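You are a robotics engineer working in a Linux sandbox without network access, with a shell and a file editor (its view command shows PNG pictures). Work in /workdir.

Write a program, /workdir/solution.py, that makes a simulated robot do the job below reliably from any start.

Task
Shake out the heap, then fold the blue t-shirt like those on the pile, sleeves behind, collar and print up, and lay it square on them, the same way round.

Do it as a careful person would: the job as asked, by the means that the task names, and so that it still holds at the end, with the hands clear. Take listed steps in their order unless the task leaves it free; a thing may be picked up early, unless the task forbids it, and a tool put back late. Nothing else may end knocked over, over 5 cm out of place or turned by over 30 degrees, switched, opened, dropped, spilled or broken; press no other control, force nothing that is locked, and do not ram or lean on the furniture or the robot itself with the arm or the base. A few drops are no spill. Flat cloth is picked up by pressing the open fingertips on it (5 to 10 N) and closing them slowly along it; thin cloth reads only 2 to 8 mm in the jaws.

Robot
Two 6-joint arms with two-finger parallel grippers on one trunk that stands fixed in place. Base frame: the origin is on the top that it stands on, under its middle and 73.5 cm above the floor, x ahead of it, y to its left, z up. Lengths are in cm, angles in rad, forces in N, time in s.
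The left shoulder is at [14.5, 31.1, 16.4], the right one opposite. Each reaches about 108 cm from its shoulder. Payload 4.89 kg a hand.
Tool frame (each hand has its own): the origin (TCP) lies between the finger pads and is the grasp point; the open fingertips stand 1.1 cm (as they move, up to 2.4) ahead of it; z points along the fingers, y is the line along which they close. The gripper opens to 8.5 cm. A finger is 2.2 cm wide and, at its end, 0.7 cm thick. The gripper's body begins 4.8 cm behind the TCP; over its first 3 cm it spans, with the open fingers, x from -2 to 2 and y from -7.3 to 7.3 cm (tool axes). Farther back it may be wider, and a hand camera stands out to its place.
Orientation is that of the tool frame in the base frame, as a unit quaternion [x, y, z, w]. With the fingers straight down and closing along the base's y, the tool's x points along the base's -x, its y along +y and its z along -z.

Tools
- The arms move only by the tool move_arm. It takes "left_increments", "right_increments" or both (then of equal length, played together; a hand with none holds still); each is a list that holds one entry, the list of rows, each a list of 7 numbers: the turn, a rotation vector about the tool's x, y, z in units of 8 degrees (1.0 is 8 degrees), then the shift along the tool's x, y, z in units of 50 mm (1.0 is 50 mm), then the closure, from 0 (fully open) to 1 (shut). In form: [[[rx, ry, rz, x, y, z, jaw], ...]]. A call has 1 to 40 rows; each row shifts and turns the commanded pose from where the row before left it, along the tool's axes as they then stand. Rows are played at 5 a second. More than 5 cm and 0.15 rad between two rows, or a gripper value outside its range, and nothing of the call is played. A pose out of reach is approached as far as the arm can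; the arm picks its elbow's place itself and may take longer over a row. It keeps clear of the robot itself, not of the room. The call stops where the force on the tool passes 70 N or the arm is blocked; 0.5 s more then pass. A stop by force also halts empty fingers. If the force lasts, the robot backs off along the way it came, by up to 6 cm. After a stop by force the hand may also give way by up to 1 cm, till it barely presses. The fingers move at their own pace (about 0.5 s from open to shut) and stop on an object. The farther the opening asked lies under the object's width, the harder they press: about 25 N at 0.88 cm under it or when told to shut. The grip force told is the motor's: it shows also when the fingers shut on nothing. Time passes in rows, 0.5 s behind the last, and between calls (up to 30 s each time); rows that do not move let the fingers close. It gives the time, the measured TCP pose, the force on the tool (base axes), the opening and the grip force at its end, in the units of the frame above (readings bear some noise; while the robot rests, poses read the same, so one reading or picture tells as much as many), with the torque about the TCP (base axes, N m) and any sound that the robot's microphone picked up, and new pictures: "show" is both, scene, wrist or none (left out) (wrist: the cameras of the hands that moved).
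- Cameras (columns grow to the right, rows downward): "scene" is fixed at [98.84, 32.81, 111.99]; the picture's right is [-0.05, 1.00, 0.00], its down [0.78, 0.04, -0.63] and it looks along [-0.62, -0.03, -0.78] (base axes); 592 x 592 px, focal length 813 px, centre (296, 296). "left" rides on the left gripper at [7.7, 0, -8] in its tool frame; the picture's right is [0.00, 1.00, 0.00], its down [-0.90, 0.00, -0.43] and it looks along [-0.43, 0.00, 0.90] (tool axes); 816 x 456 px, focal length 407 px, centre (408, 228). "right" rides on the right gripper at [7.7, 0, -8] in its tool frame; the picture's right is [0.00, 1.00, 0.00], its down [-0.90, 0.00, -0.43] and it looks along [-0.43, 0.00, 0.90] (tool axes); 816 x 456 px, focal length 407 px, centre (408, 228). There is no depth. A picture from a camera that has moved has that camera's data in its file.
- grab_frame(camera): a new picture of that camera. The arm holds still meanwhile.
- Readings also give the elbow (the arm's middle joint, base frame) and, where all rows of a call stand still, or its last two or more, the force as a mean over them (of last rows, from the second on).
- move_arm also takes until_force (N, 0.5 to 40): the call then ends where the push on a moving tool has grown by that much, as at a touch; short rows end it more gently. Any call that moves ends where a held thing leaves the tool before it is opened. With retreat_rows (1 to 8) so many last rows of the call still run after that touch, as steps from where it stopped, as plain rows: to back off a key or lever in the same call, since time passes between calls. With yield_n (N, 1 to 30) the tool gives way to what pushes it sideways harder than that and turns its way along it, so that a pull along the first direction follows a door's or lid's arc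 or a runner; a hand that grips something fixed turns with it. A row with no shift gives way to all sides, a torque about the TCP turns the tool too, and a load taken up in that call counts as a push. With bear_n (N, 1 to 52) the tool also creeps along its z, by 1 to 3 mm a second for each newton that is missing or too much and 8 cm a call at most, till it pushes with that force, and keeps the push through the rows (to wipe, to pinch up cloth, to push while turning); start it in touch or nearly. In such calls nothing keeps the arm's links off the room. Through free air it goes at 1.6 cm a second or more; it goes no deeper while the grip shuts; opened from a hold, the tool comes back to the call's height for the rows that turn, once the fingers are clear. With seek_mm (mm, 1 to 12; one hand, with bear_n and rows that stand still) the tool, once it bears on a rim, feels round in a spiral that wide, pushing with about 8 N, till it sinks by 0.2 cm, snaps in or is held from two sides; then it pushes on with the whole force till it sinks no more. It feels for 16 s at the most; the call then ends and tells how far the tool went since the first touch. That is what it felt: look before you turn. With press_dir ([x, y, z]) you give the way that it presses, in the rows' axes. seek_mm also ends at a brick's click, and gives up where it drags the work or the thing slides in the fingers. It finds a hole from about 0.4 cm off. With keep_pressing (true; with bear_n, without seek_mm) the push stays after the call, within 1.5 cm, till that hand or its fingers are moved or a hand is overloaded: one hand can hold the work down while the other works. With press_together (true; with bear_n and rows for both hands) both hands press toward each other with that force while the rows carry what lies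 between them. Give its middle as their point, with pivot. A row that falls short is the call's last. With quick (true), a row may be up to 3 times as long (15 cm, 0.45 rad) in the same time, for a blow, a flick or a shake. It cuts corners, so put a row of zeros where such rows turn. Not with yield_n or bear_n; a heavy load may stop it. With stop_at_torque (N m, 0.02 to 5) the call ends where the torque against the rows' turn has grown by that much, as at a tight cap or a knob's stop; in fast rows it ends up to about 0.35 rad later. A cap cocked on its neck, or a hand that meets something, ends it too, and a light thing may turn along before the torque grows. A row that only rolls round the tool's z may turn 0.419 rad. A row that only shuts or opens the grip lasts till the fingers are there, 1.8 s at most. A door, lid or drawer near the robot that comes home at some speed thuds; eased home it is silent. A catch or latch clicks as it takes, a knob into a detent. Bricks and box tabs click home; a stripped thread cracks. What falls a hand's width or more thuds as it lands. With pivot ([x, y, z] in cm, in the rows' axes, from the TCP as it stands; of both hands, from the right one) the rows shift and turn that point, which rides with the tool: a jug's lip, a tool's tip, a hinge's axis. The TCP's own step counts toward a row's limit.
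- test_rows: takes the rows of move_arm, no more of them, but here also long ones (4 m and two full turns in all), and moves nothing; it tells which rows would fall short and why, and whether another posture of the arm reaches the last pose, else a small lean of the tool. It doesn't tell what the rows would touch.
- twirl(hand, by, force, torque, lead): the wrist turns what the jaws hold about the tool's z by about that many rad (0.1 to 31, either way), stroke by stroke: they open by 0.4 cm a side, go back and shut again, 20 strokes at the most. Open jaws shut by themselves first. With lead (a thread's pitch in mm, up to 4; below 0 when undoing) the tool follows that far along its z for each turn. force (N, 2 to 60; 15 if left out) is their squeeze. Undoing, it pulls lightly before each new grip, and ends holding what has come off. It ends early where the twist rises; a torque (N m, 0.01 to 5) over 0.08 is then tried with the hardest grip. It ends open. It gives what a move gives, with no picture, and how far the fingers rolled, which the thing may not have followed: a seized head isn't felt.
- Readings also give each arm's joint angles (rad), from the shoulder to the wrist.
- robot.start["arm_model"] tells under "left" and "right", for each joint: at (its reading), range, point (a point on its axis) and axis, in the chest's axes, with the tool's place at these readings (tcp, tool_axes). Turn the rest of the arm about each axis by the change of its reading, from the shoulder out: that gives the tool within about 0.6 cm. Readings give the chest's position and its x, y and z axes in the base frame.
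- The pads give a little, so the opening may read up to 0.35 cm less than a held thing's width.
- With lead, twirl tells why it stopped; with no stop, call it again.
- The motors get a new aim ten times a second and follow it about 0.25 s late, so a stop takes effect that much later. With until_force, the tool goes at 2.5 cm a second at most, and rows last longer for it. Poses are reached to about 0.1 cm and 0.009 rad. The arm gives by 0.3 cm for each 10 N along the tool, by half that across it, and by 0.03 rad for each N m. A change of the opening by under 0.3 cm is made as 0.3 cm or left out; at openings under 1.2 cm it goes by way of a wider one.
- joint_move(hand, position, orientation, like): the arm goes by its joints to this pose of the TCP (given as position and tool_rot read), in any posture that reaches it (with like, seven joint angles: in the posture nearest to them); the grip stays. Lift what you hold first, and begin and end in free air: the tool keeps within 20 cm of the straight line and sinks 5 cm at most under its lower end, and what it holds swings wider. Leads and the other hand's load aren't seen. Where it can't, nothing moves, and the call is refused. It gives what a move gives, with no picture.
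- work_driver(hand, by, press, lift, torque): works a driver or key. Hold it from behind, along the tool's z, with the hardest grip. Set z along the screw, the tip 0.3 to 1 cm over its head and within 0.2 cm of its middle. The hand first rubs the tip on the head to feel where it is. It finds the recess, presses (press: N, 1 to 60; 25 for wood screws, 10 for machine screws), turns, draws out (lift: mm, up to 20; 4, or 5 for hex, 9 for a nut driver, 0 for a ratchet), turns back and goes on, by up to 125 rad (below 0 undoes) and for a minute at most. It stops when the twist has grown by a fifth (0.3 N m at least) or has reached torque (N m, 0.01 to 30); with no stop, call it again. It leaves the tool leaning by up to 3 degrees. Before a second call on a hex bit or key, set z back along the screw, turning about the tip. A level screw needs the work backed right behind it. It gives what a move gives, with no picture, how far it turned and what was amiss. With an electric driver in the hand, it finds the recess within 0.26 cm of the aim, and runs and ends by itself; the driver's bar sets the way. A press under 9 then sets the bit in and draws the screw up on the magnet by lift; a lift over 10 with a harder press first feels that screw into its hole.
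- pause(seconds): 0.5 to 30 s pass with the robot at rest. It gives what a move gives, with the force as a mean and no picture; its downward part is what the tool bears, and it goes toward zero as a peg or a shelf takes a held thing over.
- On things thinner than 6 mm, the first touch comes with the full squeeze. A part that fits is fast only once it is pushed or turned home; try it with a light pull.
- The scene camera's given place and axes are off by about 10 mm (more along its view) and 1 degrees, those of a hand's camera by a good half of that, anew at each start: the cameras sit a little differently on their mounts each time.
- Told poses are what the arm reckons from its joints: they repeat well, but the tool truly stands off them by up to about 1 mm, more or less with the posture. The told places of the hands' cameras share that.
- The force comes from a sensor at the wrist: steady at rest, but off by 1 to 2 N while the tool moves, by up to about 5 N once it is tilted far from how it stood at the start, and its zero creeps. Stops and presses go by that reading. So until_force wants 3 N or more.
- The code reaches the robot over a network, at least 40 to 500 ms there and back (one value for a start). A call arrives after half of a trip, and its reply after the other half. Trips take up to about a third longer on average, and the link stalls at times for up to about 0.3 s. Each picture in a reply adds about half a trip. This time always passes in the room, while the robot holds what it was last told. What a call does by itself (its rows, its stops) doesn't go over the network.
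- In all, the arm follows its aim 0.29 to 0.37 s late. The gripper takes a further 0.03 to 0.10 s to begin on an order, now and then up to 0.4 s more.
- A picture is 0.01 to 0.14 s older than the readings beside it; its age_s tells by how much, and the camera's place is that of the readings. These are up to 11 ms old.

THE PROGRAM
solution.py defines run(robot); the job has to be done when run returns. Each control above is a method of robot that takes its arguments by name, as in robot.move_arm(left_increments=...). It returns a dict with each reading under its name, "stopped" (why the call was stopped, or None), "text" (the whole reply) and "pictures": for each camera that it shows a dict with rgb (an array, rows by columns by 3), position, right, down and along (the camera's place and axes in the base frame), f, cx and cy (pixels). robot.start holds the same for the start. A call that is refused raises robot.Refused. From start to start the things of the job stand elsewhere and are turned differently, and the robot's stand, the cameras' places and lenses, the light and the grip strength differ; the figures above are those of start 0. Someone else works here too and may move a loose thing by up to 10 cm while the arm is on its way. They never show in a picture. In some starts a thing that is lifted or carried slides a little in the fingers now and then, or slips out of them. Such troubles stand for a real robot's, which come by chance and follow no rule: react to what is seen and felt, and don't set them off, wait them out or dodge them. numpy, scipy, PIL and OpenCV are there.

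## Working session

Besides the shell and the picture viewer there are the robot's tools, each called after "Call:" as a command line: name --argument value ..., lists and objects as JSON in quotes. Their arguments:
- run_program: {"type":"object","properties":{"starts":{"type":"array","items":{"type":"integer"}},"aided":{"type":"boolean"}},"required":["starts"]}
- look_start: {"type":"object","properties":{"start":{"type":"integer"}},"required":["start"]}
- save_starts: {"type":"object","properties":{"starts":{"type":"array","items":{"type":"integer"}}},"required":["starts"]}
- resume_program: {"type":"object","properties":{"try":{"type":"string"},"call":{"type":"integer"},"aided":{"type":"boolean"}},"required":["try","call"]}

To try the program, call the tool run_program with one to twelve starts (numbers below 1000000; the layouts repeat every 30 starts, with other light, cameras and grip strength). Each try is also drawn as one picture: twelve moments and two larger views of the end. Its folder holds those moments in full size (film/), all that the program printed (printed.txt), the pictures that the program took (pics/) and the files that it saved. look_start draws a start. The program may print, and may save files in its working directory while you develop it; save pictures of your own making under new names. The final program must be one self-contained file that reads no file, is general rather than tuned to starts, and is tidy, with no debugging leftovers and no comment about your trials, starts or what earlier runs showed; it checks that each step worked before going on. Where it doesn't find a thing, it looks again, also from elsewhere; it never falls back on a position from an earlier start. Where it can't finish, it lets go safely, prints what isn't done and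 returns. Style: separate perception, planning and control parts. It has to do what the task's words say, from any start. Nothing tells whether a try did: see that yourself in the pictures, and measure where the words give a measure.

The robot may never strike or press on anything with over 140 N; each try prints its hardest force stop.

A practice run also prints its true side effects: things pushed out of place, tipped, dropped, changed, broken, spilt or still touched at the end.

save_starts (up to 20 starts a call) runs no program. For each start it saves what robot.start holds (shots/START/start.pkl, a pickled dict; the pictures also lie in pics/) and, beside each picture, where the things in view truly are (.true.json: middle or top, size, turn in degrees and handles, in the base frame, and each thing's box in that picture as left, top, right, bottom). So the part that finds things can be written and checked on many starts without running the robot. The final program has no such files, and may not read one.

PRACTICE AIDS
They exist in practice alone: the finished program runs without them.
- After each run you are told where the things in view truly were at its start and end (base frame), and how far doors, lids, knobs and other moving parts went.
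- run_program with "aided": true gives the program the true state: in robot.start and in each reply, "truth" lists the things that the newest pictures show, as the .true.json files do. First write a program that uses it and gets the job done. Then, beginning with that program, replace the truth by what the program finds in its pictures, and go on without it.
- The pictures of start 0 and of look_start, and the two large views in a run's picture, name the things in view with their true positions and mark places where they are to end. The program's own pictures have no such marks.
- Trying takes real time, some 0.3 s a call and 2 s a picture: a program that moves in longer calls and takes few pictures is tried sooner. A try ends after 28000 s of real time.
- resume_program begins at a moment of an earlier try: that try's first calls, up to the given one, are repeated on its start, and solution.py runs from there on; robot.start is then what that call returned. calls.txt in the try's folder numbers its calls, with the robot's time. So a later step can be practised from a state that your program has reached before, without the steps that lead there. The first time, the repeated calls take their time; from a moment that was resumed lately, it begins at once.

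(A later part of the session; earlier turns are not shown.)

View /tmp/m.png

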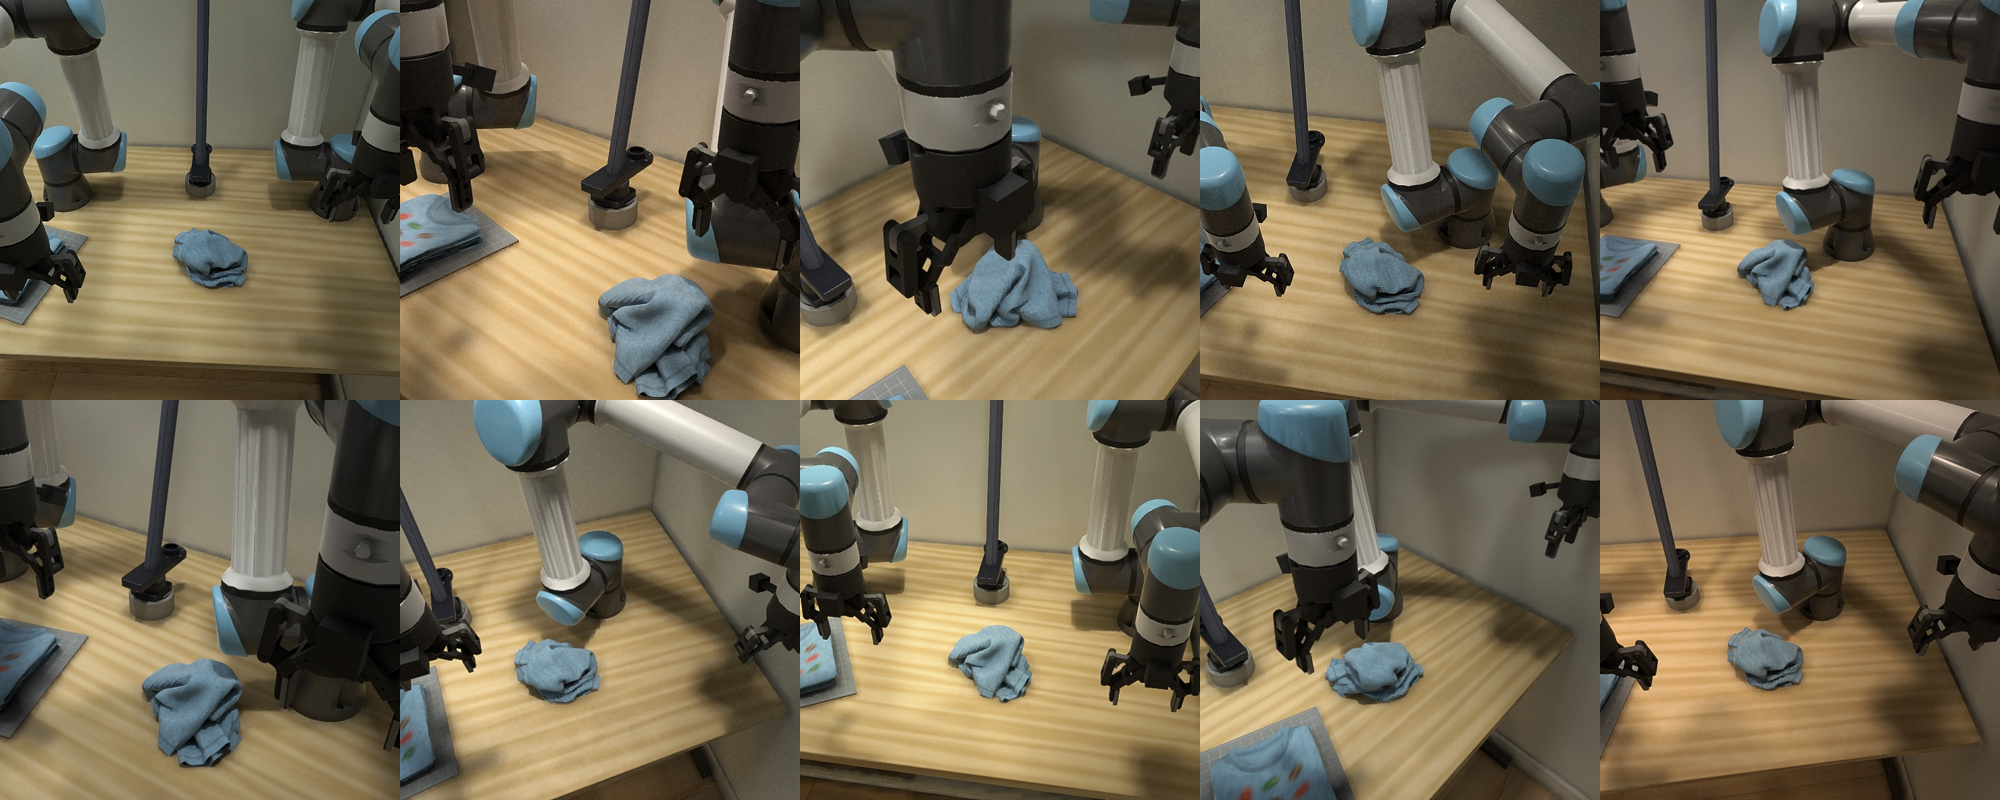

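```bash
mkdir -p /workdir/dev && cd /workdir && cat > dev/base0.py <<'EOF'
import numpy as np, cv2, pickle, time
from scipy.spatial.transform import Rotation as Rot, Slerp

DOWN = Rot.from_quat([0, 1, 0, 0])
def tool(yaw=0.0, lean=0.0, roll=0.0):
    """fingers down, turned about base z by yaw (deg), then leaned about tool y, rolled about tool x"""
    return Rot.from_euler('z', yaw, degrees=True) * DOWN * Rot.from_euler('y', lean, degrees=True) * Rot.from_euler('x', roll, degrees=True)

class Ctl:
    def __init__(s, robot):
        s.r = robot; s.last = robot.start
        s.jaw = {h: (0.0 if robot.start[h+'_width'] > 8 else (1.0 if robot.start[h+'_finger_force']>3 else 1-robot.start[h+'_width']/8.5)) for h in ('left','right')}
        s.n = 0
    def pose(s, h):
        return np.array(s.last[h+'_position'], float), Rot.from_quat(s.last[h+'_tool_rot'])
    def rows(s, h, path):
        p, R = s.pose(h); out = []
        for q, Q, j in path:
            d = R.inv().apply(np.asarray(q) - p) / 5.0
            w = (R.inv() * Q).as_rotvec() / np.radians(8)
            out.append([float(v) for v in (*w, *d, j)])
            p, R = np.asarray(q, float), Q
        return out
    def play(s, paths, **kw):
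        n = len(next(iter(paths.values())))
        for a in range(0, n, 40):
            args = {h+'_increments': [s.rows(h, P[a:a+40])] for h, P in paths.items()}
            k = dict(kw)
            if a+40 < n: k.pop('show', None)
            s.last = s.r.move_arm(**args, **k)
            for h, P in paths.items(): s.jaw[h] = P[a:a+40][-1][2]
            if s.last['stopped']:
                print('STOPPED', s.last['stopped']); break
        return s.last
    def go(s, step=4.0, hold=0, **kw):
        goals = {h: kw.pop(h) for h in ('left','right') if h in kw}
        n = 1; G = {}
        for h, g in goals.items():
            p, R = s.pose(h)
            q = p if g[0] is None else np.asarray(g[0], float)
            Q = R if len(g) < 2 or g[1] is None else g[1]
            j = s.jaw[h] if len(g) < 3 else g[2]
            G[h] = (p, R, q, Q, j)
            n = max(n, int(np.ceil(np.linalg.norm(q-p)/step)), int(np.ceil((R.inv()*Q).magnitude()/0.14)))
        paths = {}
        for h, (p, R, q, Q, j) in G.items():
            w = (R.inv()*Q).as_rotvec()
            paths[h] = [(p+(q-p)*t, R*Rot.from_rotvec(w*t), j) for t in list(np.arange(1, n+1)/n)+[1.0]*hold]
        return s.play(paths, **kw)
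    def shot(s, cam):
        r = s.r.grab_frame(camera=cam)
        return r['pictures'][cam]
EOF
cat dev/base0.py > solution.py; cat >> solution.py <<'EOF'
def run(robot):
    c = Ctl(robot)
    t=time.time()
    r = c.go(left=([38,38,55], tool(0,25.5)), right=([38,-20,55], tool(0,25.5)), show='both')
    print(r['text'], time.time()-t)
    print({k:v for k,v in r.items() if k not in('text','pictures')})
    r = robot.grab_frame(camera='left'); print({k:v for k,v in r.items() if k not in('pictures',)})
    r = c.go(right=([38,-20,28], tool(0,25.5)), show='wrist')
    print(r['text'], time.time()-t)
    r = c.go(right=([38,-50,55], tool(0,25.5)), show='wrist')
    print(r['text'], time.time()-t)
EOF
```

```text
(no output)
```

Call:
run_program --starts '[0]' --aided true

```text
start 0: the program ran to its end; ended at 9 s after 4 calls; force stops 0; side effects: none; picture: runs/004_start0/film.png
truly, at the start (base frame, cm): blue t-shirt middle [25.3, 23.1, 3.0], its own corners (two of the hem, then the upper outer ends) [[24.5, 30.2, 0.2], [25.1, 24.7, 0.1], [15.1, 19.5, 0.1], [32.8, 29.1, 0.1]], the middle of its top edge [22.6, 14.5, 0.4], 20% lying open; folded blue t-shirt middle [29.4, -18.4, 3.7], turned 68.0 degrees
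truly, at the end (base frame, cm): blue t-shirt middle [25.3, 23.1, 3.0], its own corners (two of the hem, then the upper outer ends) [[24.5, 30.2, 0.2], [25.1, 24.7, 0.1], [15.1, 19.5, 0.1], [32.8, 29.1, 0.1]], the middle of its top edge [22.6, 14.5, 0.4], 20% lying open
 "left joints allow a turn about the tool's z of": [2.793, -3.142], "right joints allow a turn about the tool's z of": [2.793, -3.142], 'chest position': [-0.01, 0.01, 16.39], 'chest axes': [[1.0, -0.0001, 0.0], [0.0001, 1.0, 0.0], [0.0, 0.0, 1.0]], 'truth': [{'name': 'blue t-shirt', 'centre': [25.3, 23.1, 3.0], 'corners': [[34.1, 24.5, 0.9], [25.4, 33.9, 1.1], [13.9, 19.1, 0.8], [23.5, 13.6, 0.3]], 'top_z': 9.8, 'own_corners': [[24.5, 30.2, 0.2], [25.1, 24.7, 0.1], [15.1, 19.5, 0.1], [32.8, 29.1, 0.1]], 'lies_open': 0.2, 'neck': [22.6, 14.5, 0.4]}]}
{'stopped': None, 'text': 'taken', 'taken': '', 'truth': [{'name': 'blue t-shirt', 'centre': [25.3, 23.1, 3.0], 'corners': [[34.1, 24.5, 0.9], [25.4, 33.9, 1.1], [13.9, 19.1, 0.8], [23.5, 13.6, 0.3]], 'top_z': 9.8, 'own_corners': [[24.5, 30.2, 0.2], [25.1, 24.7, 0.1], [15.1, 19.5, 0.1], [32.8, 29.1, 0.1]], 'lies_open': 0.2, 'neck': [22.6, 14.5, 0.4]}]}
time_s: 5.6
left_position: [37.94, 38.06, 54.98]
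left_tool_rot: [-0.001, 0.975, -0.003, -0.221]
left_wrist_force: [-0.8, 0.4, -0.9]
left_torque: [-0.06, -0.09, 0.03]
left_width: 8.52
left_finger_force: 0.0
left_joint angles: [-0.23, -0.024, 0.0, 0.995, 0.534, 1.663, -0.206]
left_elbow: [5.2, 41.11, 58.9]
right_position: [37.97, -20.03, 28.01]
right_tool_rot: [-0.002, 0.975, -0.004, -0.224]
right_wrist_force: [-0.5, -0.5, 0.0]
right_torque: [0.04, -0.05, 0.02]
right_width: 8.52
right_finger_force: 0.1
right_joint angles: [0.197, -0.044, 0.0, 1.735, 1.246, 1.494, 0.175]
right_elbow: [4.0, -41.69, 58.91]
right joints allow a turn about the tool's z of: [2.793, -3.142]
chest position: [-0.01, 0.01, 16.39]
chest axes: [[1.0, 0.0, 0.0], [0.0, 1.0, 0.0], [0.0, 0.0, 1.0]] 9.326225757598877
time_s: 8.6
left_position: [37.95, 38.06, 54.98]
left_tool_rot: [-0.001, 0.975, -0.002, -0.221]
left_wrist_force: [-0.5, 0.4, -0.9]
left_torque: [-0.04, -0.04, 0.05]
left_width: 8.52
left_finger_force: 0.1
left_joint angles: [-0.23, -0.024, 0.0, 0.995, 0.534, 1.665, -0.206]
left_elbow: [5.2, 41.11, 58.9]
right_position: [37.88, -50.15, 54.87]
right_tool_rot: [-0.001, 0.976, 0.003, -0.218]
right_wrist_force: [-0.4, -0.2, 0.0]
right_torque: [0.05, -0.03, 0.02]
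right_width: 8.52
right_finger_force: 0.1
right_joint angles: [-0.51, -0.024, 0.0, 1.009, 0.592, 1.775, -0.471]
right_elbow: [5.42, -40.88, 58.89]
right joints allow a turn about the tool's z of: [3.491, -2.443]
chest position: [-0.01, 0.01, 16.39]
chest axes: [[1.0, 0.0, 0.0], [0.0, 1.0, 0.0], [0.0, 0.0, 1.0]] 13.730647802352905
```

```bash
cd /workdir; ls -R runs/004_start0; cat runs/004_start0/calls.txt | cut -c1-300; python3 -c "
from PIL import Image
import glob
f=sorted(glob.glob('runs/004_start0/pics/*.png'));print(f)
"
```

```text
runs/004_start0:
calls.txt
film
film.png
pics
printed.txt
solution.py

runs/004_start0/film:
00_0s.png
01_0s.png
02_3s.png
03_3s.png
04_3s.png
05_3s.png
06_9s.png
07_9s.png
08_9s.png
09_9s.png
10_9s.png
11_9s.png

runs/004_start0/pics:
000_left.json
000_left.png
000_right.json
000_right.png
000_scene.json
000_scene.png
001_left.json
001_left.png
001_right.json
001_right.png
001_scene.json
001_scene.png
002_left.json
002_left.png
003_right.json
003_right.png
004_right.json
004_right.png
1 3.2 s move_arm
2 3.4 s grab_frame
3 5.6 s move_arm
4 8.6 s move_arm
['runs/004_start0/pics/000_left.png', 'runs/004_start0/pics/000_right.png', 'runs/004_start0/pics/000_scene.png', 'runs/004_start0/pics/001_left.png', 'runs/004_start0/pics/001_right.png', 'runs/004_start0/pics/001_scene.png', 'runs/004_start0/pics/002_left.png', 'runs/004_start0/pics/003_right.png', 'runs/004_start0/pics/004_right.png']
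```

```bash
cd /workdir; cat > dev/mont.py <<'EOF'
#!/usr/bin/env python3
"""mont.py out cols width files..."""
import sys, cv2, numpy as np, os
out, cols, w = sys.argv[1], int(sys.argv[2]), int(sys.argv[3])
ims=[]
for f in sys.argv[4:]:
    m=cv2.imread(f); h=int(m.shape[0]*w/m.shape[1]); m=cv2.resize(m,(w,h),interpolation=cv2.INTER_AREA)
    cv2.putText(m,os.path.basename(f)[:-4],(3,13),0,0.42,(0,0,0),3);cv2.putText(m,os.path.basename(f)[:-4],(3,13),0,0.42,(255,255,255),1); ims.append(m)
rows=[]
for i in range(0,len(ims),cols):
    r=ims[i:i+cols]; H=max(m.shape[0] for m in r); R=np.zeros((H,cols*w,3),np.uint8)
    for k,m in enumerate(r): R[:m.shape[0],k*w:(k+1)*w]=m
    rows.append(R)
cv2.imwrite(out,np.vstack(rows))
EOF
chmod +x dev/mont.py; P=runs/004_start0/pics; dev/mont.py /tmp/m.png 2 816 $P/001_left.png $P/001_right.png $P/003_right.png $P/004_right.png
```

```text
(no output)
```

View /tmp/m.png

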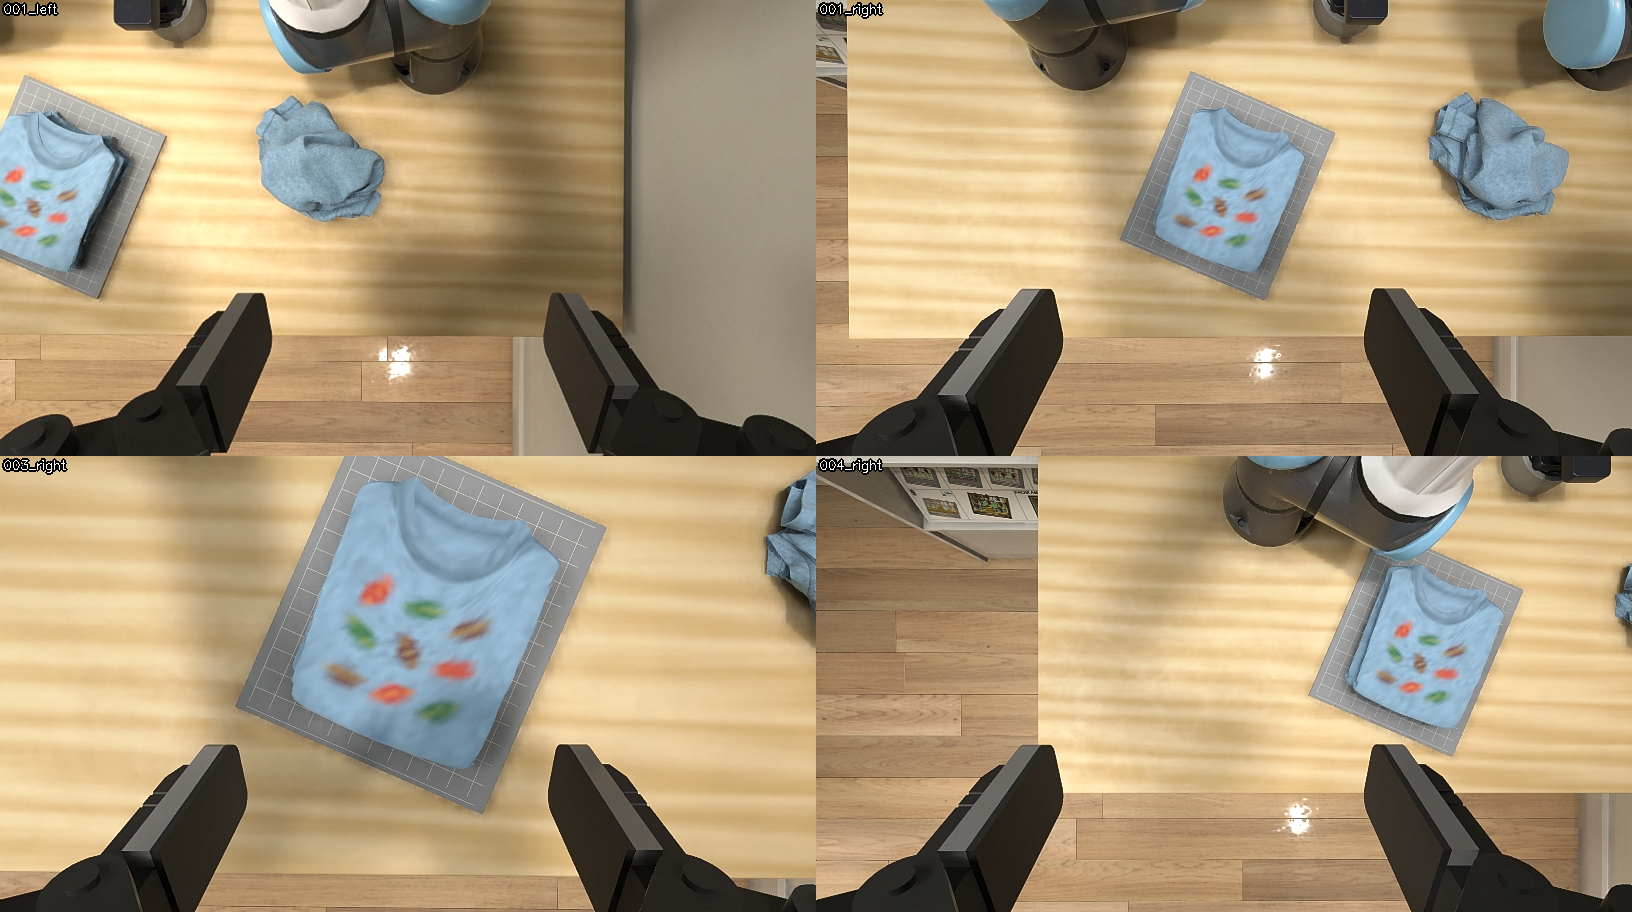

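View /workdir/runs/004_start0/film.png

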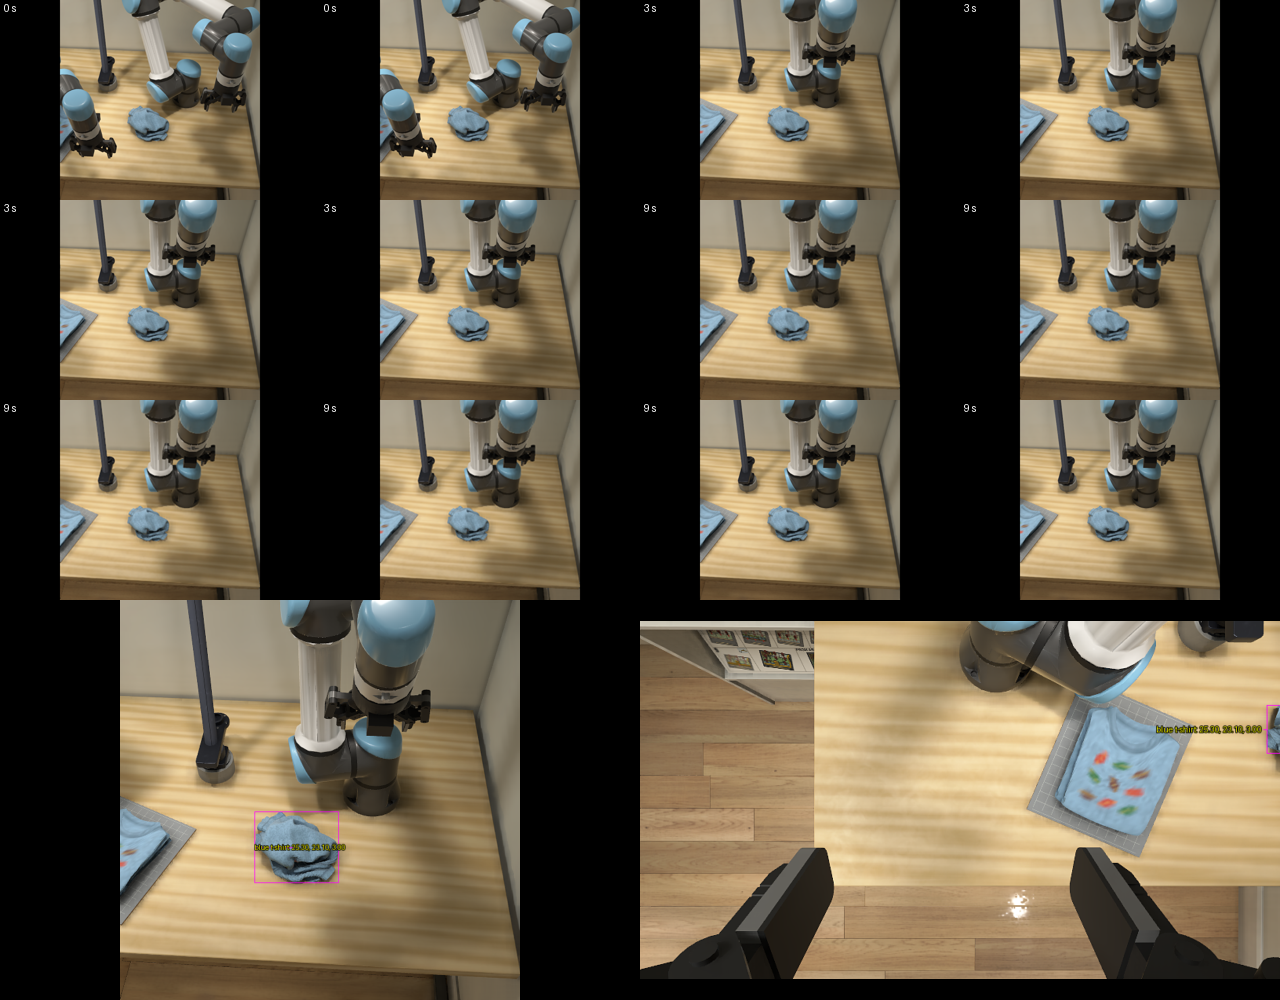

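```bash
cd /workdir; cat >> dev/base0.py <<'EOF'
def brief(r, tag=''):
    s = f"{tag} t={r.get('time_s')} wall={time.time()-T0:.0f}"
    for h in ('left','right'):
        if h+'_position' in r:
            s += f" | {h[0].upper()} {r[h+'_position']} F{r[h+'_wrist_force']} w{r[h+'_width']} g{r[h+'_finger_force']}"
    for t in r.get('truth', []) or []:
        if t['name'] == 'blue t-shirt':
            s += f"\n      own {t['own_corners']} neck {t['neck']} open {t['lies_open']} top {t['top_z']}"
    print(s, r['stopped'] or '')
T0 = time.time()
def look_at(eye, target, up=(0,0,1), flip=False):
    """tool pose that puts the hand camera at eye, looking at target, picture's up toward up"""
    a = np.array(target,float)-eye; a/=np.linalg.norm(a)
    r = np.cross(a, up); r/=np.linalg.norm(r); d = np.cross(a, r)
    C = np.column_stack([r,d,a])
    Ct = np.column_stack([[0,1,0],[-0.9027,0,-0.4302],[-0.4302,0,0.9027]])
    R = Rot.from_matrix(C@Ct.T)
    return np.array(eye)-R.apply([7.7,0,-8]), R
EOF
cat dev/base0.py > solution.py; cat >> solution.py <<'EOF'
def run(robot):
    c = Ctl(robot)
    brief(c.go(left=([26,23,20], tool(0)), right=([38,-20,45], tool(0))))
    brief(c.go(left=([26,23,4], tool(0))))
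    brief(c.go(left=([26,23,4], tool(0), 1.0), hold=3))
    brief(c.go(left=([30,23,35], tool(0)), show='both'))
    brief(c.go(left=([36,23,62], tool(0)), show='scene'))
    p,R = look_at(np.array([36,-25,45.]), [36,23,38])
    print(p,R.as_quat())
    brief(c.go(right=(p,R), show='both'))
    brief(c.go(left=([36,23,62], tool(90)), right=(p,R), show='both'))
    for k in range(2):
        path=[]
        for d in (12,0,0,-12,0,0,12,0,0,-12,0,0):
            pass
    brief(robot.pause(seconds=2))
EOF
```

```text
(no output)
```

Call:
run_program --starts '[0]' --aided true

```text
start 0: the program ran to its end; ended at 21 s after 8 calls; force stops 0; side effects: stamped tee is still touched; picture: runs/005_start0/film.png
truly, at the start (base frame, cm): blue t-shirt middle [25.3, 23.1, 3.0], its own corners (two of the hem, then the upper outer ends) [[24.5, 30.2, 0.2], [25.1, 24.7, 0.1], [15.1, 19.5, 0.1], [32.8, 29.1, 0.1]], the middle of its top edge [22.6, 14.5, 0.4], 20% lying open; folded blue t-shirt middle [29.4, -18.4, 3.7], turned 68.0 degrees
truly, at the end (base frame, cm): blue t-shirt middle [35.5, 21.8, 56.1], its own corners (two of the hem, then the upper outer ends) [[31.1, 18.4, 50.2], [35.2, 20.6, 55.1], [38.7, 13.4, 52.0], [33.3, 28.8, 41.1]], the middle of its top edge [39.2, 17.7, 50.7], 12% lying open; folded blue t-shirt middle [29.4, -18.4, 3.7], turned 68.0 degrees; folded blue t-shirt middle [28.5, -18.8, 1.6], turned 66.0 degrees; small grey board middle [28.7, -18.7, 0.3], turned 67.0 degrees
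 t=2.8 wall=3 | L [26.02, 23.04, 20.01] F[0.0, 0.3, -0.2] w8.52 g0.1 | R [37.96, -20.0, 44.92] F[-0.2, 0.2, 0.0] w8.52 g0.0
      own [[24.5, 30.2, 0.2], [25.1, 24.7, 0.1], [15.1, 19.5, 0.1], [32.8, 29.1, 0.1]] neck [22.6, 14.5, 0.4] open 0.2 top 9.8 
 t=4.5 wall=11 | L [25.94, 22.98, 4.05] F[0.1, 0.2, 1.9] w8.52 g0.0 | R [38.0, -19.98, 44.92] F[0.1, 0.3, -0.3] w8.52 g0.1
      own [[24.5, 30.2, 0.2], [25.0, 24.5, 0.1], [15.0, 19.6, 0.1], [32.8, 29.1, 0.1]] neck [22.2, 14.1, 0.5] open 0.2 top 6.5 
 t=6.3 wall=32 | L [26.16, 22.9, 4.27] F[1.0, -2.5, 9.5] w1.92 g11.0 | R [38.0, -19.98, 44.92] F[-0.3, 0.3, -0.1] w8.52 g0.1
      own [[24.9, 30.1, 0.2], [24.3, 24.5, 0.1], [14.9, 19.9, 0.1], [33.2, 29.7, 0.1]] neck [22.1, 15.6, 0.7] open 0.19 top 6.4 
 t=8.6 wall=65 | L [29.88, 22.94, 34.64] F[-0.3, -0.2, -1.2] w1.48 g22.6 | R [38.0, -19.98, 44.92] F[-0.2, 0.5, -0.1] w8.52 g0.0
      own [[25.4, 28.1, 23.4], [27.6, 23.9, 28.0], [19.9, 20.2, 25.4], [35.8, 26.9, 14.1]] neck [24.8, 19.2, 24.0] open 0.13 top 36.7 
 t=11.1 wall=94 | L [36.05, 22.94, 62.04] F[-0.2, -0.3, -0.9] w1.48 g22.2 | R [38.0, -19.98, 44.92] F[-0.3, 0.5, -0.2] w8.52 g0.1
      own [[31.6, 28.0, 50.8], [33.8, 23.8, 55.4], [26.1, 20.3, 52.8], [41.6, 26.0, 41.4]] neck [30.9, 19.2, 51.4] open 0.12 top 64.1 
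[ 36.         -15.08222049  40.00724029] [ 0.4196903   0.4196903   0.56908704 -0.56908704]
 t=15.2 wall=137 | L [36.06, 22.94, 62.04] F[-0.3, -0.2, -1.0] w1.48 g22.4 | R [35.97, -15.11, 40.01] F[2.3, -3.7, 0.4] w8.52 g0.0
      own [[31.5, 28.0, 50.8], [33.8, 23.8, 55.4], [26.0, 20.3, 52.8], [41.7, 26.2, 41.4]] neck [30.9, 19.2, 51.4] open 0.12 top 64.1 
 t=18.5 wall=171 | L [35.97, 22.99, 62.09] F[-0.1, 0.0, -0.9] w1.36 g19.8 | R [35.94, -15.1, 40.01] F[2.4, -3.7, 0.3] w8.52 g0.0
      own [[31.0, 18.5, 50.2], [35.2, 20.6, 55.1], [38.7, 13.4, 52.0], [33.3, 28.7, 41.0]] neck [39.2, 17.7, 50.7] open 0.12 top 64.1 
 t=21.2 wall=193 | L [35.98, 22.99, 62.08] F[-0.2, -0.1, -0.9] w1.36 g19.9 | R [35.94, -15.1, 40.01] F[2.4, -3.5, 0.3] w8.52 g0.0
      own [[31.1, 18.4, 50.2], [35.2, 20.6, 55.1], [38.7, 13.4, 52.0], [33.3, 28.8, 41.1]] neck [39.2, 17.7, 50.7] open 0.12 top 64.1
```

```bash
cd /workdir; P=runs/005_start0/pics; ls $P | grep png | tr '\n' ' '; dev/mont.py /tmp/m.png 2 816 $P/003_right.png $P/004_right.png $P/001_scene.png $P/001_right.png
```

```text
000_left.png 000_right.png 000_scene.png 005_left.png 005_scene.png 006_scene.png 007_right.png 007_scene.png 008_left.png 008_right.png 008_scene.png [ WARN:0@0.013] global loadsave.cpp:275 findDecoder imread_('runs/005_start0/pics/003_right.png'): can't open/read file: check file path/integrity
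Traceback (most recent call last):
  File "/workdir/dev/mont.py", line 7, in <module>
    m=cv2.imread(f); h=int(m.shape[0]*w/m.shape[1]); m=cv2.resize(m,(w,h),interpolation=cv2.INTER_AREA)
                           ^^^^^^^
AttributeError: 'NoneType' object has no attribute 'shape'
```

View /tmp/m.png

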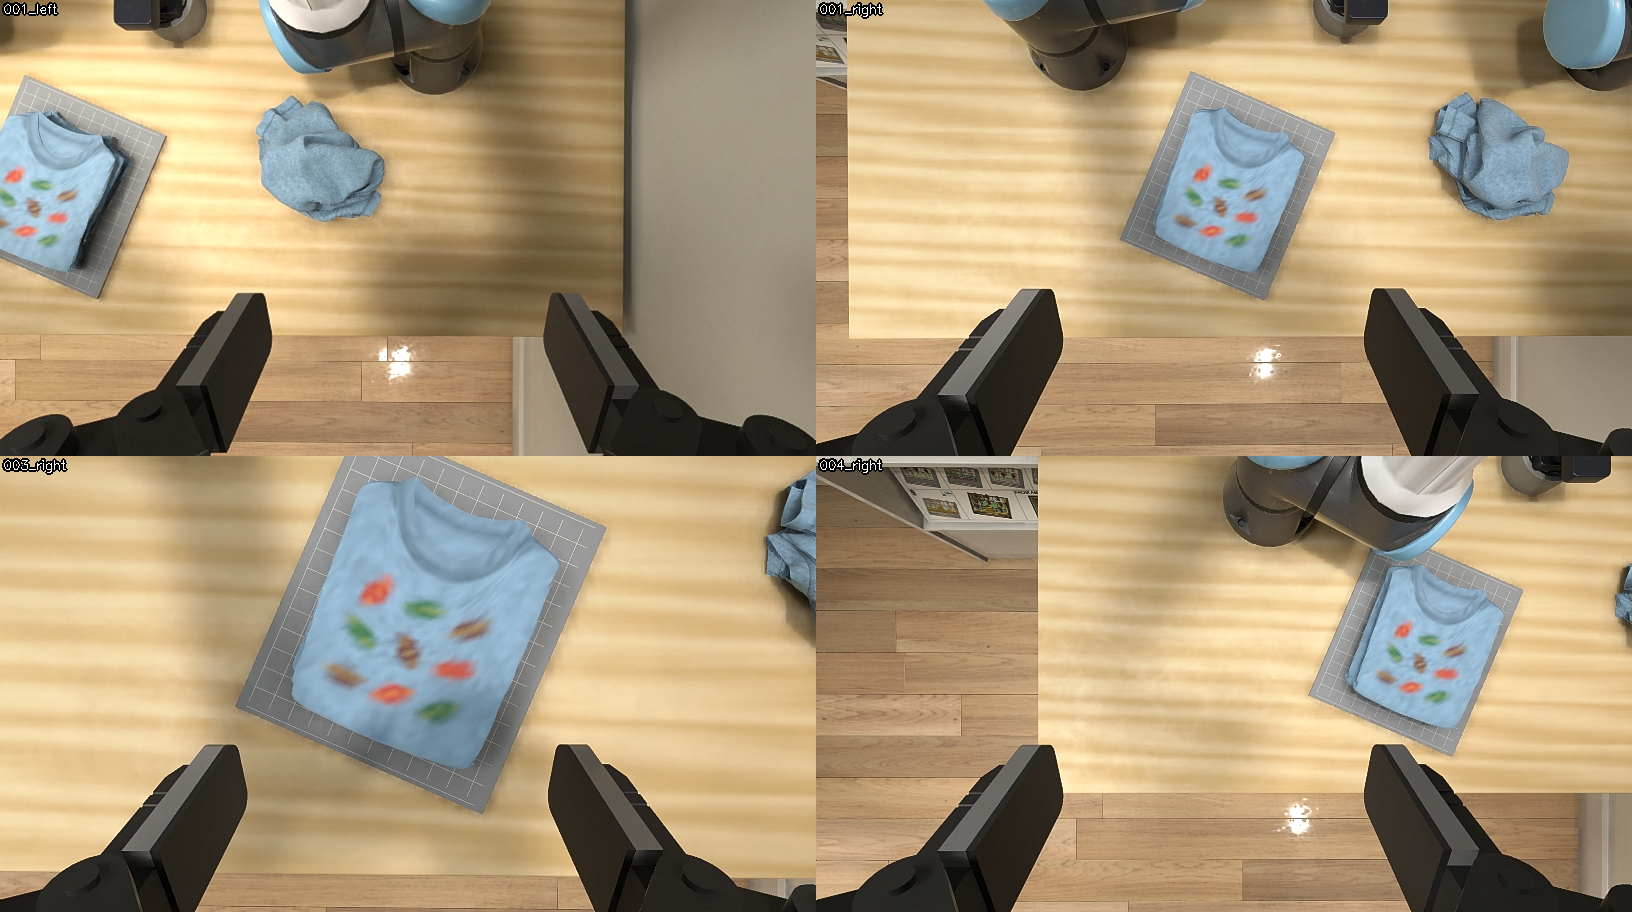

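```bash
cd /workdir; P=runs/005_start0/pics; dev/mont.py /tmp/m.png 2 700 $P/007_right.png $P/008_right.png $P/005_scene.png $P/005_left.png; cat runs/005_start0/calls.txt
```

```text
1 2.8 s move_arm
2 4.5 s move_arm
3 6.3 s move_arm
4 8.6 s move_arm
5 11.1 s move_arm
6 15.2 s move_arm
7 18.5 s move_arm
8 21.2 s pause
```

View /tmp/m.png

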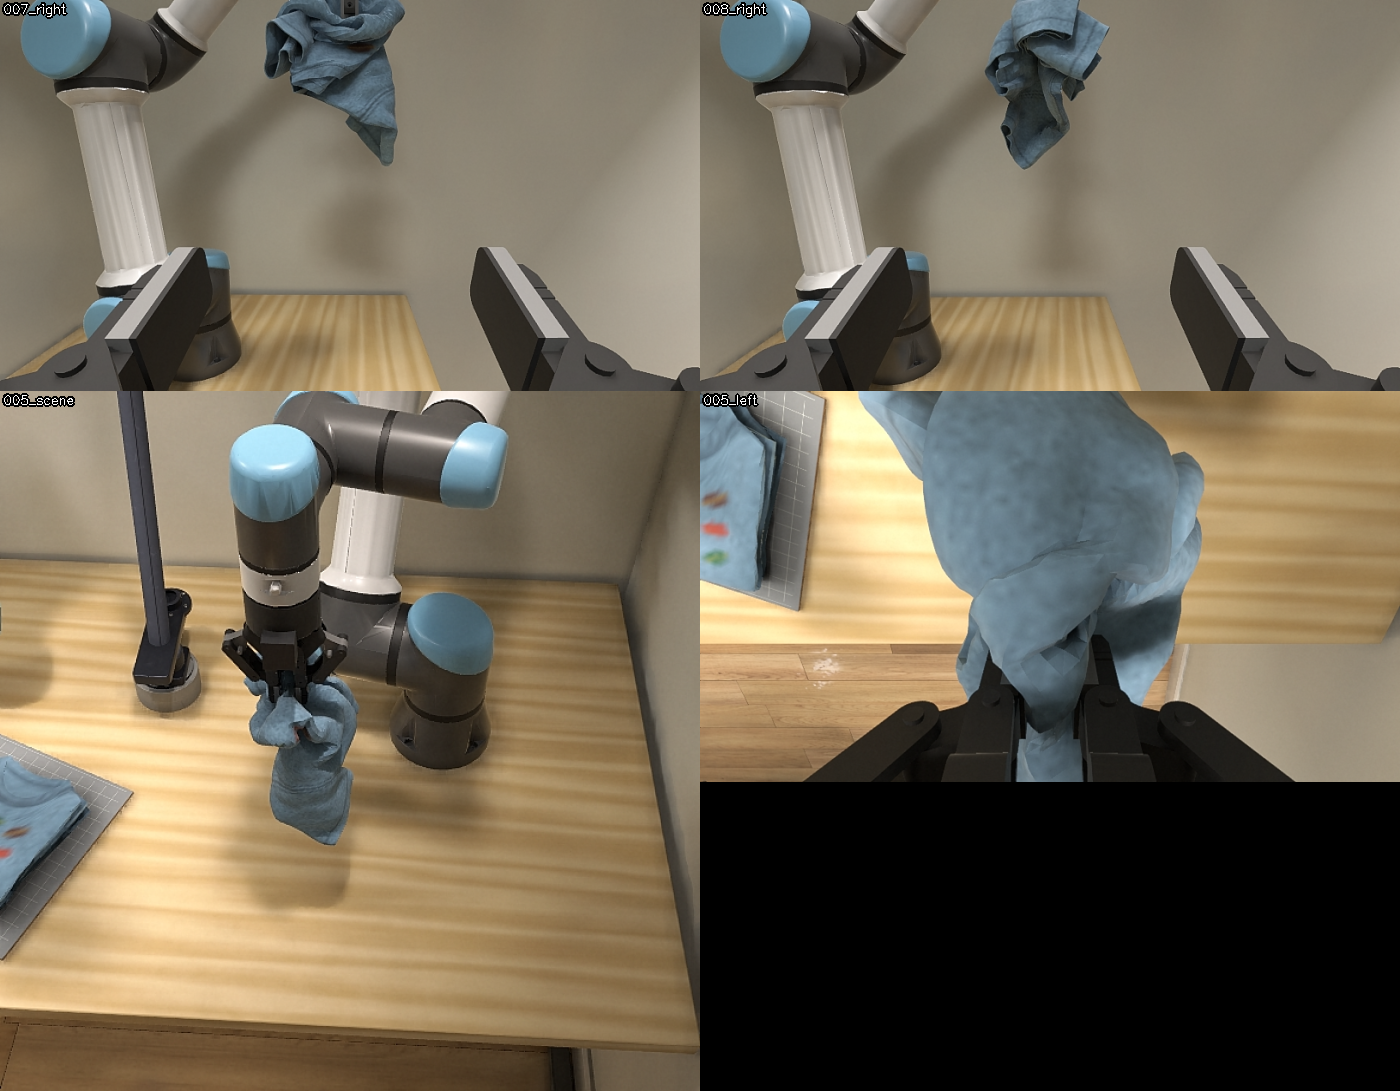

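```bash
cd /workdir; which gcc g++ cc clang tcc; python3 -c "import numba" ; python3 -c "import matplotlib"; python3 - <<'EOF'
import pickle, numpy as np
from scipy.spatial.transform import Rotation as Rot
np.set_printoptions(precision=3, suppress=True)
for st in (0,5,20):
  s=pickle.load(open(f'shots/{st}/start.pkl','rb'))
  for h in ('left','right'):
    m=s['arm_model'][h]
    P=np.array(m['point'],float); A=np.array(m['axis'],float); tcp=np.array(m['tcp']); T=np.array(m['tool_axes']).T
    for i in range(7):
        if i==2: continue
        R=Rot.from_rotvec(-A[i]*m['at'][i]); o=P[i].copy()
        P[i+1:]=R.apply(P[i+1:]-o)+o; A[i+1:]=R.apply(A[i+1:]); tcp=R.apply(tcp-o)+o; T=R.as_matrix()@T
    if st==0: print(h); print(np.hstack([P,A])); print(T)
    print(st,h,tcp, s['chest position'])
EOF
```

```text
left
[[ 6.    42.     0.     0.     0.    -1.   ]
 [ 6.001 28.197  0.     0.     1.     0.   ]
 [ 6.001 28.197  0.     0.     0.     0.   ]
 [ 6.002 41.305 42.502  0.     1.     0.   ]
 [ 6.    41.296 81.706 -0.    -1.     0.   ]
 [ 5.996 28.603 81.706  1.    -0.    -0.   ]
 [15.994 18.601 81.706  0.     1.    -0.   ]]
[[-1. -0. -0.]
 [ 0. -0. -1.]
 [ 0. -1.  0.]]
0 left [15.992  4.401 81.708] [-0.01, 0.01, 16.39]
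right
[[  6.    -42.      0.      0.      0.      1.   ]
 [  5.998 -28.198   0.      0.      1.      0.   ]
 [  5.998 -28.198   0.      0.      0.      0.   ]
 [  6.004 -41.302  42.507   0.      1.      0.   ]
 [  6.005 -41.301  81.708  -0.     -1.      0.   ]
 [  6.001 -28.597  81.708  -1.      0.      0.   ]
 [ 16.001 -18.591  81.709   0.      1.     -0.   ]]
[[-1.  0.  0.]
 [ 0.  0.  1.]
 [ 0.  1. -0.]]
0 right [16.005 -4.391 81.707] [-0.01, 0.01, 16.39]
5 left [16.013  4.384 81.697] [0.01, -0.01, 16.41]
5 right [16.015 -4.397 81.697] [0.01, -0.01, 16.41]
20 left [16.001  4.403 81.705] [-0.0, -0.01, 16.4]
20 right [16.012 -4.399 81.697] [-0.0, -0.01, 16.4]which: no gcc in (/usr/local/sbin:/usr/local/bin:/usr/sbin:/usr/bin:/sbin:/bin)
which: no g++ in (/usr/local/sbin:/usr/local/bin:/usr/sbin:/usr/bin:/sbin:/bin)
which: no cc in (/usr/local/sbin:/usr/local/bin:/usr/sbin:/usr/bin:/sbin:/bin)
which: no clang in (/usr/local/sbin:/usr/local/bin:/usr/sbin:/usr/bin:/sbin:/bin)
which: no tcc in (/usr/local/sbin:/usr/local/bin:/usr/sbin:/usr/bin:/sbin:/bin)
Traceback (most recent call last):
  File "<string>", line 1, in <module>
    import numba
ModuleNotFoundError: No module named 'numba'
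Traceback (most recent call last):
  File "<string>", line 1, in <module>
    import matplotlib
ModuleNotFoundError: No module named 'matplotlib'
```

```bash
cd /workdir; cat >> dev/base0.py <<'EOF'
def ik(h, p, R):
    """joint angles and the points shoulder, elbow, wrist1, wrist2 (elbow up, usual wrist), or None"""
    sg = 1 if h == 'right' else -1
    M = np.diag([1, sg, 1.0])
    T = R.as_matrix(); z = M @ T[:, 2]; x = M @ T[:, 0]
    B = np.array([6, -42, 16.4]); W = M @ np.asarray(p, float) - 24.2*z - B
    r = np.hypot(W[0], W[1])
    if r < 14: return None
    pan = np.arctan2(W[1], W[0]) - np.arcsin(13.4/r)
    a = np.array([np.cos(pan), np.sin(pan), 0]); n = np.array([-a[1], a[0], 0]); up = np.array([0, 0, 1.0])
    u = np.cross(z, n); u /= np.linalg.norm(u)+1e-9
    V = W - 10*u; d = np.hypot(V@a, V[2])
    c = (d*d-42.5**2-39.2**2)/(2*42.5*39.2)
    if abs(c) > 1: return None
    el = np.arccos(c); lift = np.arctan2(V@a, V[2]) - np.arctan2(39.2*np.sin(el), 42.5+39.2*np.cos(el))
    w1 = lift+el-np.arctan2(-u[2], u@a)
    w2 = np.arccos(np.clip(z@n, -1, 1))
    w3 = np.arctan2(np.cross(-u, x)@z, -u@x)
    E = 42.5*(np.sin(lift)*a+np.cos(lift)*up)
    return np.array([pan, lift, el, w1, w2, w3]), [M@(B+q) for q in (13.8*n, E+0.7*n, V-12.7*n, W)]
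EOF
cd dev; python3 - <<'EOF'
from base0 import *
np.set_printoptions(precision=3, suppress=True)
print(ik('right',[55.38,9.11,26.55],tool(0)))
print(ik('left',[39.54,51.25,34.83],tool(0)))
print(ik('left',[38,38,55],tool(0,25.5)))
for h in ('left','right'):
  for z in (2,30,60,70):
    print(h,z)
    for x in (15,25,35,45,55,65,75):
        print(x,''.join('#' if ik(h,[x,y,z],tool(0)) is not None else '.' for y in range(-50,75,2)))
EOF
```

```text
(array([0.613, 0.508, 1.133, 1.642, 1.571, 0.613]), [array([ -1.939, -30.712,  16.4  ]), array([ 22.522, -29.525,  53.523]), array([54.506, -7.031, 50.75 ]), array([55.38,  9.11, 50.75])])
(array([-0.664, -0.41 ,  1.887,  1.478,  1.571, -0.664]), [array([14.51 , 31.136, 16.4  ]), array([-6.89 , 31.014, 55.386]), array([23.836, 55.082, 59.03 ]), array([39.54, 51.25, 59.03])])
(array([-0.226, -0.022,  0.992,  0.535,  1.667, -0.205]), [array([ 9.091, 28.551, 16.4  ]), array([ 5.228, 41.104, 58.889]), array([36.736, 48.346, 81.058]), array([48.418, 38.   , 76.843])])
left 2
15 .########################################...........###########
25 .##############################################################
35 ...############################################################
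45 .....##########################################################
55 ........#######################################################
65 ...........####################################################
75 ................###############################################
left 30
15 .....####################################...........###########
25 ......#########################################################
35 .......########################################################
45 ..........#####################################################
55 .............##################################################
65 .................##############################################
75 .......................########################################
left 60
15 ..................#######################...........###########
25 ....................###########################################
35 ......................#########################################
45 ..........................#####################################
55 ................................#############################..
65 ...............................................................
75 ...............................................................
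left 70
15 ............................#############...........###########
25 ..............................#################################
35 ...................................#######################.....
45 ...............................................................
55 ...............................................................
65 ...............................................................
75 ...............................................................
right 2
15 ..........########################################.............
25 ##################################################.............
35 ################################################...............
45 ##############################################.................
55 ###########################################....................
65 ########################################.......................
75 ###################################............................
right 30
15 ..........####################################.................
25 #############################################..................
35 ############################################...................
45 #########################################......................
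55 ######################################.........................
65 ##################################.............................
75 ############################...................................
right 60
15 ..........#######################..............................
25 ###############################................................
35 #############################..................................
45 #########################......................................
55 ###################............................................
65 ...............................................................
75 ...............................................................
right 70
15 ..........#############........................................
25 #####################..........................................
35 ################...............................................
45 ...............................................................
55 ...............................................................
65 ...............................................................
75 ...............................................................
```

```bash
cd /workdir; cat >> dev/base0.py <<'EOF'
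def tip_ahead(w):
    s = -0.094 + w/11.43
    return 1.1 + 5.715*(np.sqrt(1-s*s) - 0.76)
def shirt(r):
    return [t for t in r['truth'] if t['name']=='blue t-shirt'][0]
def pinch(c, goals, bite=4.5):
    """goals: hand -> (xy, yaw)"""
    j0 = 1-bite/8.5
    brief(c.go(step=4.9, **{h: ([g[0][0], g[0][1], 12], tool(g[1]), j0) for h, g in goals.items()}), 'above')
    brief(c.go(step=4.0, **{h: ([g[0][0], g[0][1], tip_ahead(bite)+0.9], tool(g[1]), j0) for h, g in goals.items()}), 'near')
    paths = {h: [(*c.pose(h), j0)]*5 + [(*c.pose(h), j) for j in np.linspace(j0, 1, 6)[1:]] for h in goals}
    brief(c.play(paths, bear_n=7), 'pinch')
EOF
cat dev/base0.py > solution.py; cat >> solution.py <<'EOF'
def run(robot):
    c = Ctl(robot)
    print('start wall', time.time())
    t = shirt(robot.start)
    o = np.array(t['own_corners']); cen = np.array(t['centre'])
    k = 2 + int(o[3,0] > o[2,0])
    d = (cen-o[k])[:2]; d /= np.linalg.norm(d)
    yaw = (np.degrees(np.arctan2(d[1], d[0])) - 90 + 90) % 180 - 90
    y0 = 22 if cen[1] > 15 else 10
    p,R = look_at(np.array([30,y0-48,42.]), [36,y0,38])
    brief(c.go(step=4.9, left=([o[k,0],o[k,1],25],tool(yaw)), right=(p,R)))
    pinch(c, {'left': (o[k,:2]+1.0*d, yaw)})
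    brief(c.go(left=([34,y0,40], tool(0,-20)), show='wrist'), 'lift')
    brief(c.go(left=([36,y0,70], tool(0,-45)), right=(p,R), show='both'), 'high')
    print('end wall', time.time())
EOF
```

```text
(no output)
```

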